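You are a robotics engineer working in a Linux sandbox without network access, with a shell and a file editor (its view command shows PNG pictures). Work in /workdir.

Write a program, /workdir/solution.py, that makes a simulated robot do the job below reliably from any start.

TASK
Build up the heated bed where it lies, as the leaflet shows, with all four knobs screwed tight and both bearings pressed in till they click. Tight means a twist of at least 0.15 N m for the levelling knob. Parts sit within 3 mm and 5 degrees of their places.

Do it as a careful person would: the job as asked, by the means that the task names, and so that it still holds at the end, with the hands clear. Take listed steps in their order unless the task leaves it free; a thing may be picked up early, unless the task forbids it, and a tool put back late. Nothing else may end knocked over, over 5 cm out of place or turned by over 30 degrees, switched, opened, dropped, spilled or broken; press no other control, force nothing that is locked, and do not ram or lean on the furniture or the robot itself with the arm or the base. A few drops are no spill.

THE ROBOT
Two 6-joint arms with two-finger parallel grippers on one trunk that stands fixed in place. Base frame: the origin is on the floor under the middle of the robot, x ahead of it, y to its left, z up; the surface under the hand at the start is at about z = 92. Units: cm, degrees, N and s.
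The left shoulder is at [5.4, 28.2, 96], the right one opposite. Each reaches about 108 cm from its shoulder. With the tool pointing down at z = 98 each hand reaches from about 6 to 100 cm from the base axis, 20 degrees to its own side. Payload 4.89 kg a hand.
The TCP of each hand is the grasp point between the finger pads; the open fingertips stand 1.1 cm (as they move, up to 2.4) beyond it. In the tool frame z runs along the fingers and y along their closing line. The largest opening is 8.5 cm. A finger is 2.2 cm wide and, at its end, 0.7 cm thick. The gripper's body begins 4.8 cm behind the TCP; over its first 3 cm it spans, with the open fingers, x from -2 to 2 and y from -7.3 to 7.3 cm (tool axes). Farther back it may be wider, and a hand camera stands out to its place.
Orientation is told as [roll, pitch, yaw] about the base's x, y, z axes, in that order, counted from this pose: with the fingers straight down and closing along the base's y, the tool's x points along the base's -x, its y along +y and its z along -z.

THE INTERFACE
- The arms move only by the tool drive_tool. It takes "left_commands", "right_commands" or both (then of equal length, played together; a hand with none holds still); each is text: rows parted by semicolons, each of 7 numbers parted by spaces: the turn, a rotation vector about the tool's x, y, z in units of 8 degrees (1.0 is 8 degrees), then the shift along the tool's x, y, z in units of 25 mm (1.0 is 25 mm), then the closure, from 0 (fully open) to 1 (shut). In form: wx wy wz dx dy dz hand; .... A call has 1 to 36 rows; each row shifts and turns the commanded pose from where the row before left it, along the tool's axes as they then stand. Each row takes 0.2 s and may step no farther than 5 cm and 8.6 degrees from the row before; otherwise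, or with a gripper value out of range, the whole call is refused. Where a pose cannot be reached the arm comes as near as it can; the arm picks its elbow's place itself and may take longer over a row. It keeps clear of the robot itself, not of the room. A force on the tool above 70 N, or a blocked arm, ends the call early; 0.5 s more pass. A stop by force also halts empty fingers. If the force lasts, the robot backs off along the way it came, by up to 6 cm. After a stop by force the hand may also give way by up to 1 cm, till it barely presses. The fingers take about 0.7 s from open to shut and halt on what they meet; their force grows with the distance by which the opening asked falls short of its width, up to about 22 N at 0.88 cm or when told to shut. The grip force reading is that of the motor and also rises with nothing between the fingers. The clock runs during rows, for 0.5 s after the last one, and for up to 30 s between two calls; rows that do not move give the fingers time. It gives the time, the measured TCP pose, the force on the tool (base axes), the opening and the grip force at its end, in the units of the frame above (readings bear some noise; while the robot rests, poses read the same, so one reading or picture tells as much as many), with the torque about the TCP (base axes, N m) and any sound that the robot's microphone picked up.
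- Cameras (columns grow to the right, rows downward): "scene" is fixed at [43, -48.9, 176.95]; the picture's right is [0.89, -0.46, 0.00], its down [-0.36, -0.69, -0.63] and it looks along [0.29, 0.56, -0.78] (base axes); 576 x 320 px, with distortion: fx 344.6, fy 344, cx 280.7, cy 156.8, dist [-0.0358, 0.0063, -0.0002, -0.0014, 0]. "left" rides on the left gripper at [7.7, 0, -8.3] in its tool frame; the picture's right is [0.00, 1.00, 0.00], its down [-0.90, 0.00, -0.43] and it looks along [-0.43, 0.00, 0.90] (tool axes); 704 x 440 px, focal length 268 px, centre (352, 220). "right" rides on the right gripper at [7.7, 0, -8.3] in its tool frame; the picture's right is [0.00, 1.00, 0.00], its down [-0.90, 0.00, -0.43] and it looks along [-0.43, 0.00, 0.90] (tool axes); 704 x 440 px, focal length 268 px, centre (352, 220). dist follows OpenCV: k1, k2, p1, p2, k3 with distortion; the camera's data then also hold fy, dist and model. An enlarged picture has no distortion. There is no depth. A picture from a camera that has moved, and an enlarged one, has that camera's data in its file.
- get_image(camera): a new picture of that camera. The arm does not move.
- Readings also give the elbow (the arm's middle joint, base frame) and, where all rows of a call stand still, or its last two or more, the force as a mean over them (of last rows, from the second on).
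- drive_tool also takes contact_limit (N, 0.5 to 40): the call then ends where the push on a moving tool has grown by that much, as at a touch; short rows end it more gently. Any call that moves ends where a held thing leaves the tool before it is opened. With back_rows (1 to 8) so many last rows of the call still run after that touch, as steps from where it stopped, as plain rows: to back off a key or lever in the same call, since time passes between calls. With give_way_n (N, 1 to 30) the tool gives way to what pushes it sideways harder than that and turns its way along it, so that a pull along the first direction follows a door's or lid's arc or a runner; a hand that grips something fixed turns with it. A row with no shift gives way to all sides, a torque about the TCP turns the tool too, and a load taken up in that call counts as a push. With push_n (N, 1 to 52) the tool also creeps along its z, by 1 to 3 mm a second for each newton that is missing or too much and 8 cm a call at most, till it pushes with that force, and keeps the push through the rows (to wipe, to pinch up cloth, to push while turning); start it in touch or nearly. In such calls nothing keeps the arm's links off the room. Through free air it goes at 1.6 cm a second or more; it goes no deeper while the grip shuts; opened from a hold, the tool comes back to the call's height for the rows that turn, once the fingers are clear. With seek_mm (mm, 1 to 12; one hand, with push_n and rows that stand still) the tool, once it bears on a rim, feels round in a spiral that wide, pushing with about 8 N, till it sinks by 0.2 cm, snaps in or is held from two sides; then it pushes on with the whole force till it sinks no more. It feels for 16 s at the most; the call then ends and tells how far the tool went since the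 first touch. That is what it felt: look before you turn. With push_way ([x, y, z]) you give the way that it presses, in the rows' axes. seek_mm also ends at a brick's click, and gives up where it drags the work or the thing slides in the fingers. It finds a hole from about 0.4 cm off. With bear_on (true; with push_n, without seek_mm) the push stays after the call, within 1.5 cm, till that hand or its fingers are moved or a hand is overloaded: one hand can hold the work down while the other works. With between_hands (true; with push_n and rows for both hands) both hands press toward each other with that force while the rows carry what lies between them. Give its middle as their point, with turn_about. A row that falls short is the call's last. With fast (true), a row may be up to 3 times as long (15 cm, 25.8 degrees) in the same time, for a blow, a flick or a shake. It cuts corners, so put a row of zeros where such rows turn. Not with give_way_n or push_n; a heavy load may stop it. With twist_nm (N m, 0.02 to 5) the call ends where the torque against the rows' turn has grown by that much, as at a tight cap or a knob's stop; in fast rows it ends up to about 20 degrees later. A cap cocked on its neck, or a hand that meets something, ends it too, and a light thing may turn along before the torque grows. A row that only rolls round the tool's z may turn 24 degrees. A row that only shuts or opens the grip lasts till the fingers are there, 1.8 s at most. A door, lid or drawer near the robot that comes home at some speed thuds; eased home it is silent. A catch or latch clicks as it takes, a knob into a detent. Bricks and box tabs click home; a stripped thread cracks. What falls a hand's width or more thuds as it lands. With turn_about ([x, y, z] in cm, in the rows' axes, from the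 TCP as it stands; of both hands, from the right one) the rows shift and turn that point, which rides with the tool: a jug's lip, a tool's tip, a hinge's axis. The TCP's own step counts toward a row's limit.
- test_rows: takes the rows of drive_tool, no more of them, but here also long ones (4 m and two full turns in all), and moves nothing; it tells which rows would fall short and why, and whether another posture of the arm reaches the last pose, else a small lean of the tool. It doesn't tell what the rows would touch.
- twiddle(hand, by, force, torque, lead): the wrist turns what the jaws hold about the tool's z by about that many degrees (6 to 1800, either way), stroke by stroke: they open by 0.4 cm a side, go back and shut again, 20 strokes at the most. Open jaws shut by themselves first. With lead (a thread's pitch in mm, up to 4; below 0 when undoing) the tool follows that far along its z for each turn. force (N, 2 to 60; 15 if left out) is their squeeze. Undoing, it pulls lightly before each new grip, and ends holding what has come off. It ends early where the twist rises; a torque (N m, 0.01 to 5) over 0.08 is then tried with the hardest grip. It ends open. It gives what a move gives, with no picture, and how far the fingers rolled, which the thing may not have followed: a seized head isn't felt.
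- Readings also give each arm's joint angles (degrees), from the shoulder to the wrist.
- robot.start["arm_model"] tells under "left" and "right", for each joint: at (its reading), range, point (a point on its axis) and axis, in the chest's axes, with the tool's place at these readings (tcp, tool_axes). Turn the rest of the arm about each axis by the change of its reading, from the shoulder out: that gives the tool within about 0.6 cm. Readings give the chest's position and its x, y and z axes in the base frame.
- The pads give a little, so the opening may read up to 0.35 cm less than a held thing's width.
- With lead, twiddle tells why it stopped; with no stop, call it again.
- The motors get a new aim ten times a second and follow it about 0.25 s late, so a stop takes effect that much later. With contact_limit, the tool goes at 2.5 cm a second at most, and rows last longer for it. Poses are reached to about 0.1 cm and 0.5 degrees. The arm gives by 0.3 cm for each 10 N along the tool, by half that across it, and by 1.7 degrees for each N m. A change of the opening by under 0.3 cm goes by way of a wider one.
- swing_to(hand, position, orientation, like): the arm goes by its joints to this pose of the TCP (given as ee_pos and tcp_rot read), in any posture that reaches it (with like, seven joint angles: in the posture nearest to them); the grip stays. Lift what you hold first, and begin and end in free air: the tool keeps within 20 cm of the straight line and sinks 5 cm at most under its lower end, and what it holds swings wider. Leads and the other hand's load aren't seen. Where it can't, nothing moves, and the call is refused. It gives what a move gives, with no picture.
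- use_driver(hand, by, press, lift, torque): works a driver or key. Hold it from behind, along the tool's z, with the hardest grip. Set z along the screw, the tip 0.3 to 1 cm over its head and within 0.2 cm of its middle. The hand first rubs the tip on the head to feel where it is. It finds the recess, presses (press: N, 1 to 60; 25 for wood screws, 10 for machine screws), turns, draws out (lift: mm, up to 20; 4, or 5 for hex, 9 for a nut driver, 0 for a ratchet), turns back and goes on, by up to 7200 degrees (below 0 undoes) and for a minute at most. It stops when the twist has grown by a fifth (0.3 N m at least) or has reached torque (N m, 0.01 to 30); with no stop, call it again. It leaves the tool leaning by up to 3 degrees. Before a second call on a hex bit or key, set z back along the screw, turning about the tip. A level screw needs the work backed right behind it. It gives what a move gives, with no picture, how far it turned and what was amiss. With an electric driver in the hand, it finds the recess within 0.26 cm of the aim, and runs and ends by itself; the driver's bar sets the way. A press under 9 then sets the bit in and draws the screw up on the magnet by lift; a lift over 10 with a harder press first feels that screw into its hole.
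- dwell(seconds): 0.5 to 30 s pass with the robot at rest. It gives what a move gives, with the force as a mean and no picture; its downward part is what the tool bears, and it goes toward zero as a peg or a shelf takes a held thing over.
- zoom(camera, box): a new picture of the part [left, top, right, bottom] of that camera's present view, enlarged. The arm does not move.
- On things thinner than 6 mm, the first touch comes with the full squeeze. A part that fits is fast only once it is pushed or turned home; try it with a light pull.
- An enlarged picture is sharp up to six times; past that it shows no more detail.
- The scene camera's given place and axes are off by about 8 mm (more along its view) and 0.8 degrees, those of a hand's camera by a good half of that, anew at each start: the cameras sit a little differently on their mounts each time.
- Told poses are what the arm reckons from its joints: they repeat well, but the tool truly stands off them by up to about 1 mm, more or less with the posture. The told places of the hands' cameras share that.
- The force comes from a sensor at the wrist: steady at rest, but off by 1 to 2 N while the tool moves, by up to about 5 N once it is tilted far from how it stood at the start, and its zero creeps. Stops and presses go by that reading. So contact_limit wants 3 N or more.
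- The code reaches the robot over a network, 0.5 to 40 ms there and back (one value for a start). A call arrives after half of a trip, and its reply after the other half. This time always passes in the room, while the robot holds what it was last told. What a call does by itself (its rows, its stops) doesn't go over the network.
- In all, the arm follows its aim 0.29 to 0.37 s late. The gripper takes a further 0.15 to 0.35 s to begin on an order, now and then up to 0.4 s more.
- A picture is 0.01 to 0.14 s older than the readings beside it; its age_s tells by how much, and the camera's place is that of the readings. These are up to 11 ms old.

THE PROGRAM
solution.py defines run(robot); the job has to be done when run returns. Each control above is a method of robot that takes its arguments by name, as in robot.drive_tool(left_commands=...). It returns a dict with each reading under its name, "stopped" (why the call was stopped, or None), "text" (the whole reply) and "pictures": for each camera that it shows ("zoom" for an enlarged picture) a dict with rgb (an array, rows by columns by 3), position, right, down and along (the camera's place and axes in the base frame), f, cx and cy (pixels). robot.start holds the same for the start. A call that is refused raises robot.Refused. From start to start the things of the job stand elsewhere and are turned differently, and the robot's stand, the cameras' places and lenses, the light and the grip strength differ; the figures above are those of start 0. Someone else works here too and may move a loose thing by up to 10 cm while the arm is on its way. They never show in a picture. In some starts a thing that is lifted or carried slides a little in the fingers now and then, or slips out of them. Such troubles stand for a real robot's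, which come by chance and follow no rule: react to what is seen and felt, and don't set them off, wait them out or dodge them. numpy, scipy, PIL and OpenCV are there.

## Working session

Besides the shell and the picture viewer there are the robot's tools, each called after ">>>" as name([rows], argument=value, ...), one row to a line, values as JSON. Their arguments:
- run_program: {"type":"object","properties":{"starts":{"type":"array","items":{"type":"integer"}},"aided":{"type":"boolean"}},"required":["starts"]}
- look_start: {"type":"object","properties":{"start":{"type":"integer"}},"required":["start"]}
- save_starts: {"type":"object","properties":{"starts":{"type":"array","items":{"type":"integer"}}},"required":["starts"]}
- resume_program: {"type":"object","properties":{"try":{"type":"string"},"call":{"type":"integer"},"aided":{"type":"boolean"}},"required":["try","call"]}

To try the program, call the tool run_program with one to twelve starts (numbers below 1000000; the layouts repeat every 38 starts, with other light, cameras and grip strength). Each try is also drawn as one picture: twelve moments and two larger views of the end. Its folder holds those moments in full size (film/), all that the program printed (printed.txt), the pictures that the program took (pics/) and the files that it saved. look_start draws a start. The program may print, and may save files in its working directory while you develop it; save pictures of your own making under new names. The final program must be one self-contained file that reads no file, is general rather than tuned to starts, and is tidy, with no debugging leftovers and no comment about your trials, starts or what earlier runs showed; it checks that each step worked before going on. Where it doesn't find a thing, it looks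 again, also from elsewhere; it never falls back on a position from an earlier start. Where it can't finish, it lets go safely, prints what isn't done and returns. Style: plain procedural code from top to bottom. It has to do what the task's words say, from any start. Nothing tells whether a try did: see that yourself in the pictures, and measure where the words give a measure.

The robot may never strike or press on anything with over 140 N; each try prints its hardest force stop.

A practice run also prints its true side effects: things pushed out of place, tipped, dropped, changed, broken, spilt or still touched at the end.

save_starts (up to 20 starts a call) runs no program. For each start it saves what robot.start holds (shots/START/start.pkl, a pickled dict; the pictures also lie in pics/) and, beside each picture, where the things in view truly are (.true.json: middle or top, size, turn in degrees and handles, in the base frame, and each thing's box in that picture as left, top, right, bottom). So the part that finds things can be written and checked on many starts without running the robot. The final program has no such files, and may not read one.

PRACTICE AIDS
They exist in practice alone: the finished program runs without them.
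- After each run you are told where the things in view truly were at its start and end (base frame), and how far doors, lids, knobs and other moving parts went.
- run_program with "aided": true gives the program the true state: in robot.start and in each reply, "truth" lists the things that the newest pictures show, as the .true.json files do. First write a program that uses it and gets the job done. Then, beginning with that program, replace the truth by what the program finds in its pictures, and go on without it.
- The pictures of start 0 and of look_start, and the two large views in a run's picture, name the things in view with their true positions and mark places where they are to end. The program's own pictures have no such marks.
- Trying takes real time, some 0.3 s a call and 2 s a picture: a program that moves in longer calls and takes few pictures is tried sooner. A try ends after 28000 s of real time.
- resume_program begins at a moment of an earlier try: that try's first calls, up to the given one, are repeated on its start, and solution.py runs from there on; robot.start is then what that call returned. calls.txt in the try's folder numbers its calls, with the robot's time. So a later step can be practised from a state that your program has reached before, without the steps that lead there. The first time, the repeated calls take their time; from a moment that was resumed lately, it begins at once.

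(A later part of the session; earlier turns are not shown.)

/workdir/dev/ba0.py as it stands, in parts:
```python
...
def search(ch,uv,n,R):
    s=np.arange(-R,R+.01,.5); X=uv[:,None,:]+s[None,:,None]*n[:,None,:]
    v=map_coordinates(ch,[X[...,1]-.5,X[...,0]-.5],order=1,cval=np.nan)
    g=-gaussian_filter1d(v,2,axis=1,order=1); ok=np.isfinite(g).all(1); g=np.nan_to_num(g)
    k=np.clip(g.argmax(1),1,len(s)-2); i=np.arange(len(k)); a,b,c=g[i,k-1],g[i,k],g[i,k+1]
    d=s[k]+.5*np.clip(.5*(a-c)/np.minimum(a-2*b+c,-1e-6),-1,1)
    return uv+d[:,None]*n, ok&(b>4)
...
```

>>> run_program(starts=[1,3,4,5,9,12,13,15,17,22,23,30], aided=true)

```text
start 1: the program ran to its end; ended at 135 s after 90 calls; force stops 0; side effects: none; picture: runs/013_start1/film.png
truly, at the start (base frame, cm): cable bracket middle [96.0, 8.0, 93.7], turned 71.0 degrees; short spacer middle [79.4, -27.6, 93.6], turned 47.0 degrees; long spacer middle [71.3, -6.2, 93.8], turned -143.0 degrees; long spacer middle [70.8, -34.2, 93.8], turned 71.0 degrees; long spacer middle [65.9, -21.0, 92.9], turned 162.0 degrees; carriage plate middle [71.2, 19.2, 93.9], turned -77.0 degrees; levelling knob middle [70.2, -40.6, 92.7], turned 135.0 degrees; levelling knob middle [81.9, -19.2, 93.6], turned -168.0 degrees; levelling knob middle [72.4, -18.8, 93.6], turned 68.0 degrees; levelling knob middle [86.7, -32.4, 93.6], turned 76.0 degrees; linear bearing middle [82.2, 31.0, 93.6], turned -90.0 degrees; linear bearing middle [89.2, 31.0, 93.6], turned -90.0 degrees
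truly, at the end (base frame, cm): cable bracket middle [96.0, 8.0, 93.7], turned 71.0 degrees; short spacer middle [79.4, -27.6, 93.6], turned 47.0 degrees; long spacer middle [71.3, -6.2, 93.8], turned -143.0 degrees; long spacer middle [70.8, -34.2, 93.8], turned 71.0 degrees; long spacer middle [65.9, -21.0, 92.9], turned 162.0 degrees; carriage plate middle [71.2, 19.2, 93.9], turned -77.0 degrees; levelling knob middle [70.2, -40.6, 92.7], turned 135.0 degrees; levelling knob middle [81.9, -19.2, 93.6], turned -168.0 degrees; levelling knob middle [72.4, -18.8, 93.6], turned 68.0 degrees; levelling knob middle [86.7, -32.4, 93.6], turned 76.0 degrees; linear bearing middle [82.2, 31.0, 93.6], turned -90.0 degrees; linear bearing middle [89.2, 31.0, 93.6], turned -90.0 degrees
    63 c53 TROUBLE no hand can take the cable bracket as it lies
    72 c58 TROUBLE no hand can take the cable bracket as it lies
    82 c63 TROUBLE no hand can take the cable bracket as it lies
    91 c68 TROUBLE no hand can take the cable bracket as it lies
   100 c73 TROUBLE no hand can take the cable bracket as it lies
   110 c78 TROUBLE no hand can take the cable bracket as it lies
   119 c83 TROUBLE no hand can take the cable bracket as it lies
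   128 c88 TROUBLE no hand can take the cable bracket as it lies
Stopped: no hand can take the cable bracket as it lies. Not fitted: cable bracket, short spacer, long spacer, long spacer, long spacer, carriage plate, levelling knob, levelling knob, levelling knob, levelling knob, linear bearing, linear bearing.
sim 135 real 176 calls 90

start 3: the program ran to its end; ended at 978 s after 627 calls; force stops 0; side effects: none; picture: runs/013_start3/film.png
truly, at the start (base frame, cm): cable bracket middle [58.3, 8.3, 92.8], turned 179.0 degrees; short spacer middle [74.7, -11.2, 93.6], turned -34.0 degrees; long spacer middle [87.7, -23.2, 93.8], turned -71.0 degrees; long spacer middle [70.3, -5.3, 93.8], turned 103.0 degrees; long spacer middle [57.9, -12.7, 92.9], turned 125.0 degrees; carriage plate middle [59.7, 30.1, 93.9], turned -133.0 degrees; levelling knob middle [68.5, -19.8, 93.6], turned -67.0 degrees; levelling knob middle [81.1, -3.4, 93.6], turned -58.0 degrees; levelling knob middle [62.8, -9.0, 93.6], turned 7.0 degrees; levelling knob middle [75.0, -20.5, 93.6], turned -40.0 degrees; linear bearing middle [72.2, 41.0, 93.6], turned -90.0 degrees; linear bearing middle [79.2, 41.0, 93.6], turned -90.0 degrees; heated bed middle [74.3, 10.0, 94.5], turned -90.0 degrees; bed kit board middle [74.3, 10.0, 92.6], turned -90.0 degrees
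truly, at the end (base frame, cm): cable bracket middle [81.0, 15.2, 94.0], turned -92.0 degrees; short spacer middle [79.8, 15.2, 94.3], turned -11.0 degrees; long spacer middle [68.9, 15.4, 94.1], turned -51.0 degrees; long spacer middle [79.6, 4.2, 94.1], turned 113.0 degrees; long spacer middle [68.6, 4.5, 94.1], turned 145.0 degrees; carriage plate middle [74.3, 9.9, 96.0], turned -92.0 degrees; levelling knob middle [68.9, 15.5, 96.0], turned -61.0 degrees; levelling knob middle [68.6, 4.5, 96.0], turned -105.0 degrees; levelling knob middle [79.9, 15.3, 96.0], turned -34.0 degrees; levelling knob middle [79.6, 4.3, 96.0], turned -51.0 degrees; linear bearing middle [71.2, 10.0, 96.1], turned -92.0 degrees; linear bearing middle [77.4, 9.8, 96.1], turned -92.0 degrees
The bed is built up: four knobs tight, both bearings clicked in.
sim 978 real 1651 calls 627

start 4: the program ran to its end; ended at 1371 s after 957 calls; force stops 0; side effects: none; picture: runs/013_start4/film.png
truly, at the start (base frame, cm): cable bracket middle [66.6, -3.0, 92.8], turned -99.0 degrees; short spacer middle [91.5, -16.1, 93.6], turned -175.0 degrees; long spacer middle [75.1, -41.6, 92.8], turned 0.0 degrees; long spacer middle [68.2, -28.9, 92.9], turned 19.0 degrees; long spacer middle [95.3, -36.9, 93.8], turned -5.0 degrees; carriage plate middle [70.5, 15.7, 93.9], turned -118.0 degrees; levelling knob middle [69.1, 2.4, 93.3], turned -71.0 degrees; levelling knob middle [76.5, -23.1, 93.6], turned -78.0 degrees; levelling knob middle [68.0, -21.0, 92.7], turned -151.0 degrees; levelling knob middle [84.3, -41.0, 92.9], turned -17.0 degrees; linear bearing middle [82.2, 26.0, 93.6], turned -90.0 degrees; linear bearing middle [89.2, 26.0, 93.6], turned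 -90.0 degrees
truly, at the end (base frame, cm): cable bracket middle [90.8, 0.3, 94.0], turned -91.0 degrees; short spacer middle [89.6, 0.3, 94.3], turned 179.0 degrees; long spacer middle [78.6, 0.5, 94.1], turned 180.0 degrees; long spacer middle [78.4, -10.5, 94.1], turned 29.0 degrees; long spacer middle [89.5, -10.7, 94.1], turned 12.0 degrees; carriage plate middle [84.1, -5.1, 96.0], turned -91.0 degrees; levelling knob middle [78.7, 0.5, 96.0], turned -99.0 degrees; levelling knob middle [89.5, -10.7, 96.0], turned -85.0 degrees; levelling knob middle [78.5, -10.5, 96.0], turned -174.0 degrees; levelling knob middle [89.7, 0.3, 96.0], turned 103.0 degrees; linear bearing middle [81.0, -5.0, 96.1], turned -91.0 degrees; linear bearing middle [87.2, -5.2, 96.1], turned -91.0 degrees
The bed is built up: four knobs tight, both bearings clicked in.
sim 1371 real 2511 calls 957

start 5: the program ran to its end; ended at 1158 s after 724 calls; force stops 0; side effects: none; picture: runs/013_start5/film.png
truly, at the start (base frame, cm): cable bracket middle [81.4, 30.9, 93.5], turned -15.0 degrees; short spacer middle [68.0, -29.2, 93.6], turned -111.0 degrees; long spacer middle [89.0, -26.8, 93.8], turned -130.0 degrees; long spacer middle [90.9, -37.0, 93.8], turned 76.0 degrees; long spacer middle [67.9, -44.2, 92.9], turned 12.0 degrees; carriage plate middle [82.3, 14.0, 93.9], turned -86.0 degrees; levelling knob middle [84.0, -38.6, 93.6], turned 162.0 degrees; levelling knob middle [65.5, -18.2, 93.6], turned -96.0 degrees; levelling knob middle [72.0, -17.4, 93.6], turned 0.0 degrees; levelling knob middle [79.2, -31.4, 93.6], turned 115.0 degrees; linear bearing middle [77.2, 26.0, 93.6], turned -90.0 degrees; linear bearing middle [84.2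, 26.0, 93.6], turned -90.0 degrees
truly, at the end (base frame, cm): cable bracket middle [86.1, 0.4, 94.0], turned -91.0 degrees; short spacer middle [85.0, 0.4, 94.3], turned -106.0 degrees; long spacer middle [73.7, -10.3, 94.1], turned -114.0 degrees; long spacer middle [74.0, 0.7, 94.1], turned 94.0 degrees; long spacer middle [84.7, -10.6, 94.1], turned 33.0 degrees; carriage plate middle [79.4, -5.1, 96.0], turned -91.0 degrees; levelling knob middle [85.0, 0.4, 96.0], turned -175.0 degrees; levelling knob middle [73.8, -10.4, 96.0], turned -131.0 degrees; levelling knob middle [74.0, 0.6, 96.0], turned -14.0 degrees; levelling knob middle [84.7, -10.6, 96.0], turned 117.0 degrees; linear bearing middle [76.3, -5.0, 96.1], turned -91.0 degrees; linear bearing middle [82.5, -5.1, 96.1], turned -91.0 degrees
  1120 c701 TROUBLE the linear bearing is not in the fingers
The bed is built up: four knobs tight, both bearings clicked in.
sim 1158 real 2029 calls 724

start 9: the program ran to its end; ended at 1051 s after 638 calls; force stops 0; side effects: none; picture: runs/013_start9/film.png
truly, at the start (base frame, cm): cable bracket middle [61.9, 9.1, 92.8], turned 17.0 degrees; short spacer middle [68.1, 3.5, 93.6], turned 25.0 degrees; long spacer middle [72.0, -15.2, 93.8], turned -104.0 degrees; long spacer middle [63.4, 1.8, 92.8], turned 89.0 degrees; long spacer middle [91.4, 2.8, 93.8], turned -60.0 degrees; carriage plate middle [77.4, 18.0, 93.9], turned -167.0 degrees; levelling knob middle [85.6, -23.5, 93.6], turned 154.0 degrees; levelling knob middle [85.1, -29.8, 93.6], turned -24.0 degrees; levelling knob middle [66.8, -16.8, 93.6], turned -85.0 degrees; levelling knob middle [84.9, -43.2, 92.9], turned 152.0 degrees; linear bearing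 middle [77.2, 31.0, 93.6], turned -90.0 degrees; linear bearing middle [84.2, 31.0, 93.6], turned -90.0 degrees
truly, at the end (base frame, cm): cable bracket middle [86.0, 5.3, 94.0], turned -92.0 degrees; short spacer middle [84.9, 5.3, 94.3], turned 27.0 degrees; long spacer middle [84.6, -5.6, 94.1], turned -97.0 degrees; long spacer middle [73.5, -5.4, 94.1], turned 29.0 degrees; long spacer middle [73.8, 5.6, 94.1], turned -63.0 degrees; carriage plate middle [79.2, 0.0, 96.0], turned -92.0 degrees; levelling knob middle [73.6, -5.4, 96.0], turned 127.0 degrees; levelling knob middle [73.9, 5.6, 96.0], turned -30.0 degrees; levelling knob middle [84.9, 5.3, 96.0], turned -103.0 degrees; levelling knob middle [84.6, -5.7, 96.0], turned 163.0 degrees; linear bearing middle [82.3, -0.1, 96.1], turned -92.0 degrees; linear bearing middle [76.1, 0.0, 96.1], turned -91.0 degrees
   340 c213 TROUBLE the levelling knob is not in the fingers
The bed is built up: four knobs tight, both bearings clicked in.
sim 1051 real 1703 calls 638

start 12: the program ran to its end; ended at 1223 s after 816 calls; force stops 0; side effects: none; picture: runs/013_start12/film.png
truly, at the start (base frame, cm): cable bracket middle [87.0, 55.5, 92.8], turned -127.0 degrees; short spacer middle [99.8, -18.2, 92.7], turned 112.0 degrees; long spacer middle [70.8, -23.2, 92.9], turned 111.0 degrees; long spacer middle [62.8, -2.0, 92.9], turned 112.0 degrees; long spacer middle [88.4, 1.7, 93.8], turned 88.0 degrees; carriage plate middle [86.1, 34.9, 93.9], turned -3.0 degrees; levelling knob middle [86.3, -16.8, 93.6], turned 172.0 degrees; levelling knob middle [75.9, -4.9, 93.6], turned 159.0 degrees; levelling knob middle [63.6, -8.0, 92.9], turned -79.0 degrees; levelling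 knob middle [78.5, -21.7, 92.7], turned -86.0 degrees; linear bearing middle [77.2, 46.0, 93.6], turned -90.0 degrees; linear bearing middle [84.2, 46.0, 93.6], turned -90.0 degrees; heated bed middle [79.3, 15.0, 94.5], turned -90.0 degrees; bed kit board middle [79.3, 15.0, 92.6], turned -90.0 degrees
truly, at the end (base frame, cm): cable bracket middle [86.0, 18.5, 94.0], turned -90.0 degrees; short spacer middle [84.7, 18.6, 94.3], turned 142.0 degrees; long spacer middle [84.7, 7.6, 94.1], turned 150.0 degrees; long spacer middle [73.7, 18.6, 94.1], turned 135.0 degrees; long spacer middle [73.7, 7.7, 94.1], turned 104.0 degrees; carriage plate middle [79.2, 13.1, 96.0], turned -90.0 degrees; levelling knob middle [73.7, 7.6, 96.0], turned 156.0 degrees; levelling knob middle [73.8, 18.6, 96.0], turned 148.0 degrees; levelling knob middle [84.8, 18.6, 96.0], turned -95.0 degrees; levelling knob middle [84.7, 7.6, 96.0], turned -165.0 degrees; linear bearing middle [76.2, 14.1, 96.2], turned -86.0 degrees; linear bearing middle [82.3, 13.1, 96.1], turned -90.0 degrees
  1027 c620 TROUBLE the linear bearing is not in the fingers
  1096 c669 TROUBLE the linear bearing is not in the fingers
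  1117 c692 TROUBLE the linear bearing is not where it was
  1137 c716 TROUBLE the linear bearing is not where it was
  1157 c740 TROUBLE the linear bearing is not where it was
  1177 c764 TROUBLE the linear bearing is not where it was
  1197 c789 TROUBLE the linear bearing is not where it was
  1218 c814 TROUBLE the linear bearing is not where it was
Stopped: the linear bearing is not where it was. Not fitted: linear bearing.
sim 1223 real 2021 calls 816

start 13: the program ran to its end; ended at 1185 s after 740 calls; force stops 0; side effects: none; picture: runs/013_start13/film.png
truly, at the start (base frame, cm): cable bracket middle [86.2, 33.2, 93.7], turned -28.0 degrees; short spacer middle [96.8, -25.1, 92.7], turned -43.0 degrees; long spacer middle [63.3, -1.7, 93.8], turned 99.0 degrees; long spacer middle [90.2, -34.1, 92.8], turned 85.0 degrees; long spacer middle [67.9, -37.8, 92.9], turned -118.0 degrees; carriage plate middle [77.3, 19.0, 93.9], turned -86.0 degrees; levelling knob middle [60.7, -11.5, 93.6], turned 24.0 degrees; levelling knob middle [75.1, -44.1, 92.9], turned 91.0 degrees; levelling knob middle [65.1, -24.3, 93.6], turned 60.0 degrees; levelling knob middle [86.1, -6.7, 93.6], turned 6.0 degrees; linear bearing middle [72.2, 31.0, 93.6], turned -90.0 degrees; linear bearing middle [79.2, 31.0, 93.6], turned -90.0 degrees; heated bed middle [74.3, 0.0, 94.5], turned -90.0 degrees; bed kit board middle [74.3, 0.0, 92.6], turned -90.0 degrees
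truly, at the end (base frame, cm): cable bracket middle [81.3, 5.4, 94.0], turned -93.0 degrees; short spacer middle [80.2, 5.4, 94.3], turned -109.0 degrees; long spacer middle [68.8, -5.3, 94.1], turned 95.0 degrees; long spacer middle [79.8, -5.6, 94.1], turned -35.0 degrees; long spacer middle [69.1, 5.7, 94.1], turned -86.0 degrees; carriage plate middle [74.5, 0.0, 96.0], turned -91.0 degrees; levelling knob middle [69.1, 5.7, 96.0], turned 10.0 degrees; levelling knob middle [80.1, 5.4, 96.0], turned 82.0 degrees; levelling knob middle [79.8, -5.6, 96.0], turned 45.0 degrees; levelling knob middle [68.9, -5.3, 96.0], turned -36.0 degrees; linear bearing middle [71.4, 0.1, 96.1], turned -92.0 degrees; linear bearing middle [77.6, 0.0, 96.1], turned -92.0 degrees
    61 c50 TROUBLE the cable bracket is not where it was
The bed is built up: four knobs tight, both bearings clicked in.
sim 1185 real 2069 calls 740

start 15: the program ran to its end; ended at 211 s after 250 calls; force stops 0; side effects: none; picture: runs/013_start15/film.png
truly, at the start (base frame, cm): cable bracket middle [96.4, 37.8, 92.8], turned -133.0 degrees; short spacer middle [87.1, 3.9, 93.6], turned -93.0 degrees; long spacer middle [60.4, -31.8, 92.8], turned 176.0 degrees; long spacer middle [60.9, 13.7, 93.8], turned 148.0 degrees; long spacer middle [62.6, -12.7, 93.8], turned -115.0 degrees; carriage plate middle [79.4, 23.7, 93.9], turned 169.0 degrees; levelling knob middle [73.5, -30.5, 93.4], turned -145.0 degrees; levelling knob middle [59.0, 9.2, 93.2], turned 158.0 degrees; levelling knob middle [68.8, -7.2, 93.6], turned 179.0 degrees; levelling knob middle [58.4, -12.1, 92.9], turned -85.0 degrees; linear bearing middle [72.2, 36.0, 93.6], turned -90.0 degrees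; linear bearing middle [79.2, 36.0, 93.6], turned -90.0 degrees; heated bed middle [74.3, 5.0, 94.5], turned -90.0 degrees; bed kit board middle [74.3, 5.0, 92.6], turned -90.0 degrees
truly, at the end (base frame, cm): cable bracket middle [96.4, 37.8, 92.8], turned -133.0 degrees; short spacer middle [87.1, 3.9, 93.6], turned -93.0 degrees; long spacer middle [60.4, -31.8, 92.8], turned 176.0 degrees; long spacer middle [60.9, 13.7, 93.8], turned 148.0 degrees; long spacer middle [62.6, -12.7, 93.8], turned -115.0 degrees; carriage plate middle [79.4, 23.7, 93.9], turned 169.0 degrees; levelling knob middle [73.5, -30.5, 93.4], turned -145.0 degrees; levelling knob middle [59.0, 9.2, 93.2], turned 158.0 degrees; levelling knob middle [68.8, -7.2, 93.6], turned 179.0 degrees; levelling knob middle [58.4, -12.1, 92.9], turned -85.0 degrees; linear bearing middle [72.2, 36.0, 93.6], turned -90.0 degrees; linear bearing middle [79.2, 36.0, 93.6], turned -90.0 degrees
    62 c56 TROUBLE the cable bracket is not where it was
    83 c85 TROUBLE the cable bracket is not where it was
   102 c110 TROUBLE the cable bracket is not where it was
   121 c135 TROUBLE the cable bracket is not where it was
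   143 c165 TROUBLE the cable bracket is not where it was
   162 c189 TROUBLE the cable bracket is not where it was
   184 c219 TROUBLE the cable bracket is not where it was
   206 c248 TROUBLE the cable bracket is not where it was
Stopped: the cable bracket is not where it was. Not fitted: cable bracket, short spacer, long spacer, long spacer, long spacer, carriage plate, levelling knob, levelling knob, levelling knob, levelling knob, linear bearing, linear bearing.
sim 211 real 405 calls 250

start 17: the program ran to its end; ended at 1124 s after 717 calls; force stops 0; side effects: none; picture: runs/013_start17/film.png
truly, at the start (base frame, cm): cable bracket middle [58.2, 4.4, 92.8], turned -3.0 degrees; short spacer middle [55.0, -18.5, 92.7], turned 36.0 degrees; long spacer middle [97.8, -25.2, 92.9], turned -114.0 degrees; long spacer middle [67.2, -30.1, 93.8], turned 178.0 degrees; long spacer middle [82.1, -12.6, 93.8], turned -51.0 degrees; carriage plate middle [77.3, 19.0, 93.9], turned -86.0 degrees; levelling knob middle [62.4, -21.4, 93.6], turned -80.0 degrees; levelling knob middle [76.7, -34.1, 93.6], turned 41.0 degrees; levelling knob middle [59.2, -5.9, 93.3], turned -7.0 degrees; levelling knob middle [83.9, -31.0, 93.6], turned -25.0 degrees; linear bearing middle [72.2, 31.0, 93.6], turned -90.0 degrees; linear bearing middle [79.2, 31.0, 93.6], turned -90.0 degrees; heated bed middle [74.3, 0.0, 94.5], turned -90.0 degrees; bed kit board middle [74.3, 0.0, 92.6], turned -90.0 degrees
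truly, at the end (base frame, cm): cable bracket middle [81.0, 5.4, 94.0], turned -92.0 degrees; short spacer middle [79.9, 5.4, 94.3], turned 75.0 degrees; long spacer middle [68.9, 5.6, 94.1], turned -153.0 degrees; long spacer middle [68.6, -5.4, 94.1], turned -169.0 degrees; long spacer middle [79.6, -5.6, 94.1], turned -45.0 degrees; carriage plate middle [74.2, -0.1, 96.0], turned -91.0 degrees; levelling knob middle [79.7, -5.6, 96.0], turned -100.0 degrees; levelling knob middle [79.9, 5.4, 96.0], turned 31.0 degrees; levelling knob middle [68.7, -5.4, 96.0], turned -36.0 degrees; levelling knob middle [68.9, 5.6, 96.0], turned -19.0 degrees; linear bearing middle [77.3, -0.1, 96.1], turned -91.0 degrees; linear bearing middle [71.1, 0.0, 96.1], turned -91.0 degrees
The bed is built up: four knobs tight, both bearings clicked in.
sim 1124 real 2124 calls 717

start 22: the program ran to its end; ended at 1463 s after 1051 calls; force stops 0; side effects: none; picture: runs/013_start22/film.png
truly, at the start (base frame, cm): cable bracket middle [78.1, 25.2, 93.7], turned -154.0 degrees; short spacer middle [73.3, -24.0, 93.6], turned -65.0 degrees; long spacer middle [90.2, -34.3, 93.8], turned 155.0 degrees; long spacer middle [67.8, -3.9, 92.8], turned -93.0 degrees; long spacer middle [80.3, -32.1, 93.8], turned 97.0 degrees; carriage plate middle [87.3, 14.0, 93.9], turned -86.0 degrees; levelling knob middle [69.1, -38.9, 93.2], turned 50.0 degrees; levelling knob middle [97.1, -30.7, 93.6], turned 159.0 degrees; levelling knob middle [89.8, -17.9, 93.6], turned 31.0 degrees; levelling knob middle [84.4, -36.5, 93.6], turned 176.0 degrees; linear bearing middle [82.2, 26.0, 93.6], turned -90.0 degrees; linear bearing middle [89.2, 26.0, 93.6], turned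 -90.0 degrees
truly, at the end (base frame, cm): cable bracket middle [91.0, 0.3, 94.0], turned -91.0 degrees; short spacer middle [89.9, 0.4, 94.3], turned -73.0 degrees; long spacer middle [89.6, -10.7, 94.1], turned 173.0 degrees; long spacer middle [78.6, -10.4, 94.1], turned -86.0 degrees; long spacer middle [78.9, 0.5, 94.1], turned 118.0 degrees; carriage plate middle [84.3, -5.1, 96.0], turned -91.0 degrees; levelling knob middle [89.9, 0.3, 96.0], turned 73.0 degrees; levelling knob middle [78.7, -10.4, 96.0], turned 131.0 degrees; levelling knob middle [78.9, 0.6, 96.0], turned 12.0 degrees; levelling knob middle [89.6, -10.7, 96.0], turned -176.0 degrees; linear bearing middle [87.4, -5.2, 96.1], turned -91.0 degrees; linear bearing middle [81.2, -5.0, 96.1], turned -92.0 degrees
   240 c154 TROUBLE the long spacer has moved
   249 c159 TROUBLE the long spacer is not where it was
  1331 c909 TROUBLE the linear bearing is not in the fingers
  1365 c960 TROUBLE the linear bearing is not where it was
  1390 c984 TROUBLE the linear bearing is not in the fingers
  1410 c1006 TROUBLE the linear bearing is not where it was
  1422 c1020 TROUBLE no hand can take the linear bearing as it lies
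  1433 c1027 TROUBLE the linear bearing is not where it was
  1446 c1042 TROUBLE no hand can take the linear bearing as it lies
  1457 c1049 TROUBLE no hand can take the linear bearing as it lies
Stopped: no hand can take the linear bearing as it lies. Not fitted: linear bearing.
sim 1463 real 2404 calls 1051

start 23: the program ran to its end; ended at 1108 s after 686 calls; force stops 0; side effects: none; picture: runs/013_start23/film.png
truly, at the start (base frame, cm): cable bracket middle [53.5, 21.3, 93.4], turned 63.0 degrees; short spacer middle [81.4, -8.7, 93.6], turned 7.0 degrees; long spacer middle [86.1, -23.2, 92.9], turned -41.0 degrees; long spacer middle [75.9, -28.7, 93.8], turned -90.0 degrees; long spacer middle [53.4, -28.2, 92.8], turned 99.0 degrees; carriage plate middle [69.6, 24.3, 93.9], turned -74.0 degrees; levelling knob middle [57.6, 16.3, 93.6], turned -172.0 degrees; levelling knob middle [53.8, -8.2, 92.9], turned 162.0 degrees; levelling knob middle [74.1, -17.3, 93.6], turned -101.0 degrees; levelling knob middle [80.3, -25.3, 93.6], turned -141.0 degrees; linear bearing middle [67.2, 36.0, 93.6], turned -90.0 degrees; linear bearing middle [74.2, 36.0, 93.6], turned -90.0 degrees; heated bed middle [69.3, 5.0, 94.5], turned -90.0 degrees; bed kit board middle [69.3, 5.0, 92.6], turned -90.0 degrees
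truly, at the end (base frame, cm): cable bracket middle [76.1, 10.3, 94.0], turned -92.0 degrees; short spacer middle [75.0, 10.3, 94.3], turned -14.0 degrees; long spacer middle [63.9, 10.6, 94.1], turned -28.0 degrees; long spacer middle [74.6, -0.6, 94.1], turned -79.0 degrees; long spacer middle [63.7, -0.4, 94.1], turned 69.0 degrees; carriage plate middle [69.4, 5.0, 96.0], turned -91.0 degrees; levelling knob middle [63.7, -0.4, 96.0], turned 131.0 degrees; levelling knob middle [74.7, -0.6, 96.0], turned 160.0 degrees; levelling knob middle [64.0, 10.6, 96.0], turned -94.0 degrees; levelling knob middle [75.0, 10.4, 96.0], turned -118.0 degrees; linear bearing middle [72.5, 4.9, 96.1], turned -91.0 degrees; linear bearing middle [66.3, 5.0, 96.1], turned -91.0 degrees
   107 c70 TROUBLE the cable bracket is not in the fingers
The bed is built up: four knobs tight, both bearings clicked in.
sim 1108 real 1765 calls 686

start 30: the program ran to its end; ended at 164 s after 111 calls; force stops 0; side effects: none; picture: runs/013_start30/film.png
truly, at the start (base frame, cm): cable bracket middle [73.5, 33.6, 93.7], turned -56.0 degrees; short spacer middle [68.4, -14.4, 92.8], turned -89.0 degrees; long spacer middle [73.7, -1.9, 93.8], turned 84.0 degrees; long spacer middle [81.0, -22.9, 92.9], turned -11.0 degrees; long spacer middle [72.4, 8.3, 93.8], turned -24.0 degrees; carriage plate middle [87.3, 34.0, 93.9], turned -86.0 degrees; levelling knob middle [70.8, 24.9, 93.6], turned -148.0 degrees; levelling knob middle [96.0, -9.5, 93.6], turned -142.0 degrees; levelling knob middle [66.7, 8.3, 92.7], turned -104.0 degrees; levelling knob middle [97.9, -19.0, 93.6], turned -33.0 degrees; linear bearing middle [82.2, 46.0, 93.6], turned -90.0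 degrees; linear bearing middle [89.2, 46.0, 93.6], turned -90.0 degrees; heated bed middle [84.3, 15.0, 94.5], turned -90.0 degrees; bed kit board middle [84.3, 15.0, 92.6], turned -90.0 degrees
truly, at the end (base frame, cm): cable bracket middle [90.9, 20.5, 94.0], turned -90.0 degrees; short spacer middle [68.4, -14.4, 92.8], turned -89.0 degrees; long spacer middle [73.7, -1.9, 93.8], turned 84.0 degrees; long spacer middle [81.0, -22.9, 92.9], turned -11.0 degrees; long spacer middle [72.4, 8.3, 93.8], turned -24.0 degrees; carriage plate middle [87.3, 34.0, 93.9], turned -86.0 degrees; levelling knob middle [70.8, 24.9, 93.6], turned -148.0 degrees; levelling knob middle [96.0, -9.5, 93.6], turned -142.0 degrees; levelling knob middle [66.7, 8.3, 92.7], turned -104.0 degrees; levelling knob middle [97.9, -19.0, 93.6], turned -33.0 degrees; linear bearing middle [82.2, 46.0, 93.6], turned -90.0 degrees; linear bearing middle [89.2, 46.0, 93.6], turned -90.0 degrees
    94 c74 TROUBLE no hand can take the short spacer as it lies
   103 c79 TROUBLE no hand can take the short spacer as it lies
   112 c84 TROUBLE no hand can take the short spacer as it lies
   121 c89 TROUBLE no hand can take the short spacer as it lies
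   131 c94 TROUBLE no hand can take the short spacer as it lies
   140 c99 TROUBLE no hand can take the short spacer as it lies
   149 c104 TROUBLE no hand can take the short spacer as it lies
   159 c109 TROUBLE no hand can take the short spacer as it lies
Stopped: no hand can take the short spacer as it lies. Not fitted: short spacer, long spacer, long spacer, long spacer, carriage plate, levelling knob, levelling knob, levelling knob, levelling knob, linear bearing, linear bearing.
sim 164 real 206 calls 111
```

```bash
cd /workdir; echo == 1; sed -n '1,40p' runs/013_start1/log.txt | grep -v "identify \(lev\|long\|short\)" | cut -c1-150 | head -24; echo == 30; grep -n "short sp" runs/013_start30/log.txt | head -4| cut -c1-150; echo == 15; grep -v "identify \(lev\|long\|short\)" runs/013_start15/log.txt | cut -c1-150 | head -44
```

```text
== 1
     4 c4 bed [84.62  0.48 93.2 ] 0.37
     4 c4   terminals [0.9  0.25 0.25 0.25]
    42 c27 calib left [84.33 -0.04 93.2 ] -0.01 [-0.32 -0.06  0.66] 0.87
    42 c27 calib right [84.28 -0.02 93.2 ] -0.01 [ 0.04 -0.35 -0.94] 0.85
    42 c27 leaflet {'left': np.float64(20.75), 'right': np.float64(-20.75)}
    45 c30    identify carriage 0.84 true [-0.08  0.03  0.01] 0 at [71.12 19.23 93.91] lean 0.44
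    45 c39    identify linear b 0.79 true [-0.16  0.02  0.07] 11 at [82.04 31.02 93.67] lean 1.05
    45 c40    identify linear b 0.80 true [-0.29 -0.13  0.21] 11 at [88.91 30.87 93.81] lean 0.95
    45 c41    identify cable br 0.60 true [-5.87 23.9  -0.71] 0 at [90.13 31.9  92.99] lean 76.46
    45 c42    identify cable br 0.57 true [-25.18  25.03  -0.23] 0 at [70.82 33.03 93.47] lean 140.53
    45 c43    identify cable br 0.47 true [  1.8  -40.83  -1.02] 0 at [ 97.8  -32.83  92.68] lean 140.53
    45 c44    identify cable br 0.68 true [0.82 1.89 2.  ] 0 at [96.82  9.89 95.7 ] lean 29.60
    45 c45    identify cable br 0.68 true [-24.74  -4.36  -0.24] 0 at [71.26  3.64 93.46] lean 19.54
    52 c48    identify cable br 0.89 true [-0.2  -0.05  0.12] 0 at [95.8   7.95 93.82] lean 0.28
    52 c48 survey [('carri', [71.0, 19.0], 0.84), ('level', [70.0, -40.0], 0.92), ('level', [72.0, -19.0], 0.9), ('level', [86.0, -32.0], 0.93), ('lev
    63 c53    examine cable br 0.86 true [0.04 0.03 0.02] 0 at [96.04  8.03 93.72] lean 0.16
    63 c53 TROUBLE no hand can take the cable bracket as it lies
    72 c58    examine cable br 0.87 true [0.01 0.   0.06] 0 at [96.01  8.   93.76] lean 0.17
    72 c58 TROUBLE no hand can take the cable bracket as it lies
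    82 c63    examine cable br 0.87 true [0.02 0.03 0.05] 0 at [96.02  8.03 93.75] lean 0.07
    82 c63 TROUBLE no hand can take the cable bracket as it lies
    91 c68    examine cable br 0.86 true [0.05 0.01 0.02] 0 at [96.05  8.01 93.72] lean 0.19
    91 c68 TROUBLE no hand can take the cable bracket as it lies
   100 c73    examine cable br 0.87 true [0.04 0.03 0.04] 0 at [96.04  8.03 93.74] lean 0.18
== 30
14:    45 c38    identify short sp 0.99 true [-0.05  0.11  0.15] 90 at [ 68.35 -14.29  92.95] lean 89.78
34:    94 c74    examine short sp 0.95 true [ 0.03 -0.01  0.01] 90 at [ 68.43 -14.41  92.81] lean 89.86
35:    94 c74 TROUBLE no hand can take the short spacer as it lies
36:   103 c79    examine short sp 0.94 true [ 0.05 -0.01 -0.01] 90 at [ 68.45 -14.41  92.79] lean 89.93
== 15
     5 c4 bed [74.24  5.06 93.2 ] 0.50
     5 c4   terminals [0.81 0.21 0.19 0.25]
    42 c27 calib left [74.38  5.02 93.2 ] 0.02 [-0.14  0.06  0.51] 0.84
    42 c27 calib right [74.31  5.01 93.2 ] 0.02 [0.03 0.   0.24] 0.78
    42 c27 leaflet {'left': np.float64(20.75), 'right': np.float64(-20.75)}
    45 c30    identify carriage 0.81 true [-0.05 -0.01  0.12] 0 at [79.35 23.69 94.02] lean 0.19
    45 c39    identify linear b 0.76 true [-0.19 -0.2   0.3 ] 11 at [72.01 35.8  93.9 ] lean 1.07
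    45 c40    identify linear b 0.80 true [-0.21 -0.18  0.27] 11 at [78.99 35.82 93.87] lean 0.89
    45 c41    identify cable br 0.61 true [-23.9  -67.84   0.28] 0 at [ 72.5  -30.04  93.08] lean 143.94
    45 c42    identify cable br 0.57 true [-24.36  -0.41  -0.15] 0 at [72.04 37.39 92.65] lean 95.90
    45 c43    identify cable br 0.61 true [-16.38   0.13  -0.53] 0 at [80.02 37.93 92.27] lean 149.39
    45 c44    identify cable br 0.58 true [-35.25   0.38   0.65] 0 at [61.15 38.18 93.45] lean 141.06
    45 c45    identify cable br 0.57 true [-35.72 -65.71  -0.4 ] 0 at [ 60.68 -27.91  92.4 ] lean 86.38
    45 c46    identify cable br 0.40 true [ -6.03 -62.32   0.13] 0 at [ 90.37 -24.52  92.93] lean 126.14
    52 c50    identify cable br 0.91 true [-36.35 -69.79   0.81] 0 at [ 60.05 -31.99  93.61] lean 99.68
    52 c50 survey [('carri', [79.0, 24.0], 0.81), ('level', [58.0, -12.0], 0.89), ('level', [69.0, -7.0], 0.9), ('level', [59.0, 9.0], 0.84), ('long '
    58 c54    examine cable br 0.55 true [-36.12 -68.45   0.23] 0 at [ 60.28 -30.65  93.03] lean 64.34
    62 c56    examine cable br 0.49 true [-36.2  -69.67   0.88] 0 at [ 60.2  -31.87  93.68] lean 89.98
    62 c56 TROUBLE the cable bracket is not where it was
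    67 c60    identify carriage 0.80 true [-0.06 -0.03  0.15] 0 at [79.34 23.67 94.05] lean 0.22
    67 c69    identify linear b 0.79 true [-0.48 -0.51  0.56] 11 at [78.72 35.49 94.16] lean 1.38
    67 c70    identify linear b 0.78 true [-0.22 -0.23  0.34] 11 at [71.98 35.77 93.94] lean 1.06
    67 c71    identify cable br 0.57 true [-24.35  -0.41  -0.16] 0 at [72.05 37.39 92.64] lean 95.75
    67 c72    identify cable br 0.59 true [-17.09  -0.44  -0.29] 0 at [79.31 37.36 92.51] lean 102.17
    67 c73    identify cable br 0.57 true [-35.53   0.58   0.49] 0 at [60.87 38.38 93.29] lean 141.07
    67 c74    identify cable br 0.57 true [-35.73 -65.66  -0.33] 0 at [ 60.67 -27.86  92.47] lean 86.83
    67 c75    identify cable br 0.47 true [ -5.53 -64.38   1.23] 0 at [ 90.87 -26.58  94.03] lean 9.77
    67 c76    identify cable br 0.61 true [-36.46 -25.96   2.27] 0 at [59.94 11.84 95.07] lean 76.54
    74 c79    identify cable br 0.90 true [-36.37 -69.75   0.78] 0 at [ 60.03 -31.95  93.58] lean 99.02
    74 c79 survey [('carri', [79.0, 24.0], 0.8), ('level', [58.0, -12.0], 0.88), ('level', [69.0, -7.0], 0.91), ('level', [59.0, 9.0], 0.85), ('level'
    80 c83    examine cable br 0.55 true [-36.17 -68.33   0.33] 0 at [ 60.23 -30.53  93.13] lean 64.24
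    83 c85    examine cable br 0.49 true [-36.3  -69.39   1.71] 0 at [ 60.1  -31.59  94.51] lean 80.50
    83 c85 TROUBLE the cable bracket is not where it was
    88 c89    identify carriage 0.79 true [-0.07 -0.02  0.14] 0 at [79.33 23.68 94.04] lean 0.21
    88 c98    identify linear b 0.81 true [-0.1  -0.02  0.16] 11 at [72.1  35.98 93.76] lean 0.89
    88 c99    identify linear b 0.79 true [-0.18 -0.13  0.23] 11 at [79.02 35.87 93.83] lean 0.82
    88 c100    identify cable br 0.63 true [-23.5   -0.61  -0.04] 0 at [72.9  37.19 92.76] lean 9.43
    88 c101    identify cable br 0.58 true [-16.43  -1.55   0.52] 0 at [79.97 36.25 93.32] lean 21.68
    88 c102    identify cable br 0.58 true [-35.64   0.45   0.6 ] 0 at [60.76 38.25 93.4 ] lean 141.10
    88 c103    identify cable br 0.52 true [-36.37 -67.72   0.82] 0 at [ 60.03 -29.92  93.62] lean 69.93
    88 c104    identify cable br 0.78 true [ -6.18 -64.54   1.66] 0 at [ 90.22 -26.74  94.46] lean 96.92
    88 c104 survey [('carri', [79.0, 24.0], 0.79), ('level', [69.0, -7.0], 0.91), ('level', [59.0, 9.0], 0.83), ('level', [58.0, -12.0], 0.88), ('leve
    99 c108    examine cable br 0.50 true [ -8.51 -65.76  -0.41] 0 at [ 87.89 -27.96  92.39] lean 91.88
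   102 c110    examine cable br 0.46 true [ -8.49 -65.78  -0.41] 0 at [ 87.91 -27.98  92.39] lean 173.06
```

```bash
cd /workdir; grep -h "SHIFT" runs/013_*/log.txt | awk '{print}' | python -c "
import sys,re
import numpy as np
for l in sys.stdin:
    v=np.array(re.search(r'SHIFT \[(.*?)\]',l).group(1).split(),float)
    if abs(v).max()>0.22: print(l.strip()[:170])
"; grep -h PROBE runs/013_start13/log.txt runs/013_start17/log.txt | cut -c1-120; grep -A1 "PROBE open" runs/013_start13/log.txt | sed -n 2p
```

```text
1070 c650    held linear b 0.49 true [-0.03 -0.04  0.21] 12 SHIFT [0.06 0.04 0.31] d [0.09 0.   0.1 ] [-0.03  0.14  0.12]
1086 c662    held linear b 0.89 true [-0.1  -0.04  0.34] 12 SHIFT [-0.03  0.04  0.43] d [0.08 0.   0.09] [-0.2  -0.01  0.81]
150 c107    held cable br 0.87 true [0.02 0.02 0.18] 2 SHIFT [ 0.05 -0.02  0.28] d [0.03 0.01 0.1 ] [0.   0.13 0.05]
347 c232    held carriage 0.64 true [-0.03  0.02  0.31] 0 SHIFT [ 0.04 -0.01  0.57] d [0.07 0.01 0.25] [-0.02 -1.37 -0.18]
140 c96    held short sp 0.94 true [ 0.2  -0.03 -0.14] 0 SHIFT [ 0.08  0.02 -0.25] d [-0.09 -0.01 -0.08] [-0.01 -1.06  0.  ]
  1034 c618 PROBE open [0.02 0.02 0.02 0.01 0.03] 4.29
  1039 c623 PROBE shut [0.07 0.1  0.07 0.09 0.11] 3.28
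  1044 c628 PROBE 8 [0.4  0.2  0.18 0.17 0.13] 3.28
  1050 c633 PROBE 16 [0.42 0.29 0.2  0.17 0.15] 3.28
  1055 c638 PROBE 24 [0.38 0.23 0.18 0.14 0.13] 3.32
  1060 c643 PROBE 32 [0.28 0.19 0.18 0.14 0.13] 3.37
  1065 c648 PROBE 40 [0.09 0.08 0.07 0.07 0.08] 3.32
  1070 c653 PROBE 48 [0.26 0.21 0.15 0.14 0.12] 3.23
  1076 c658 PROBE 56 [0.36 0.22 0.15 0.08 0.1 ] 3.32
  1081 c663 PROBE 64 [0.24 0.21 0.12 0.13 0.16] 3.37
  1086 c668 PROBE 72 [0.12 0.1  0.07 0.04 0.07] 3.32
  1091 c673 PROBE 80 [0.3  0.19 0.14 0.14 0.13] 3.23
  1097 c678 PROBE 88 [0.37 0.21 0.18 0.17 0.14] 3.32
  1102 c683 PROBE 96 [0.23 0.15 0.1  0.1  0.11] 3.37
  1107 c688 PROBE 104 [ 0.12  0.08  0.08  0.01 -0.04] 3.32
  1112 c693 PROBE 112 [0.35 0.24 0.18 0.18 0.11] 3.28
  1118 c698 PROBE open [0.01 0.02 0.02 0.02 0.02] 4.29
   974 c594 PROBE open [0.02 0.03 0.02 0.02 0.03] 4.27
   980 c599 PROBE shut [0.01 0.04 0.13 0.1  0.14] 3.33
   985 c604 PROBE 8 [0.24 0.26 0.13 0.13 0.09] 3.36
   990 c609 PROBE 16 [ 0.13  0.03 -0.05  0.05  0.01] 3.33
   995 c614 PROBE 24 [0.22 0.15 0.11 0.11 0.1 ] 3.25
  1000 c619 PROBE 32 [0.37 0.22 0.14 0.13 0.13] 3.29
  1006 c624 PROBE 40 [0.4  0.23 0.18 0.16 0.13] 3.29
  1011 c629 PROBE 48 [0.35 0.24 0.14 0.14 0.13] 3.33
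  1016 c634 PROBE 56 [0.23 0.15 0.14 0.13 0.12] 3.36
  1021 c639 PROBE 64 [0.02 0.   0.   0.   0.  ] 3.29
  1026 c644 PROBE 72 [0.38 0.25 0.19 0.13 0.15] 3.29
  1031 c649 PROBE 80 [0.34 0.23 0.18 0.14 0.12] 3.33
  1036 c654 PROBE 88 [0.19 0.15 0.13 0.14 0.12] 3.36
  1041 c659 PROBE 96 [ 0.04  0.04  0.03  0.03 -0.01] 3.29
  1046 c664 PROBE 104 [0.43 0.28 0.19 0.16 0.15] 3.29
  1052 c669 PROBE 112 [0.32 0.22 0.2  0.2  0.16] 3.33
  1057 c674 PROBE open [0.02 0.02 0.03 0.02 0.02] 4.30
  1034 c618 ['stopped', 'text', 't', 'left_ee_pos', 'left_tcp_rot', 'left_wrist_force', 'left_mean force', 'left_wrist_torque', 'left_opening', 'left_gripper_force', 'left_joint angles', 'left_elbow', 'right_ee_pos', 'right_tcp_rot', 'right_wrist_force', 'right_mean force', 'right_wrist_torque', 'right_opening', 'right_gripper_force', 'right_joint angles', 'right_elbow', 'chest position', 'chest axes', 'truth', 'pictures']
```

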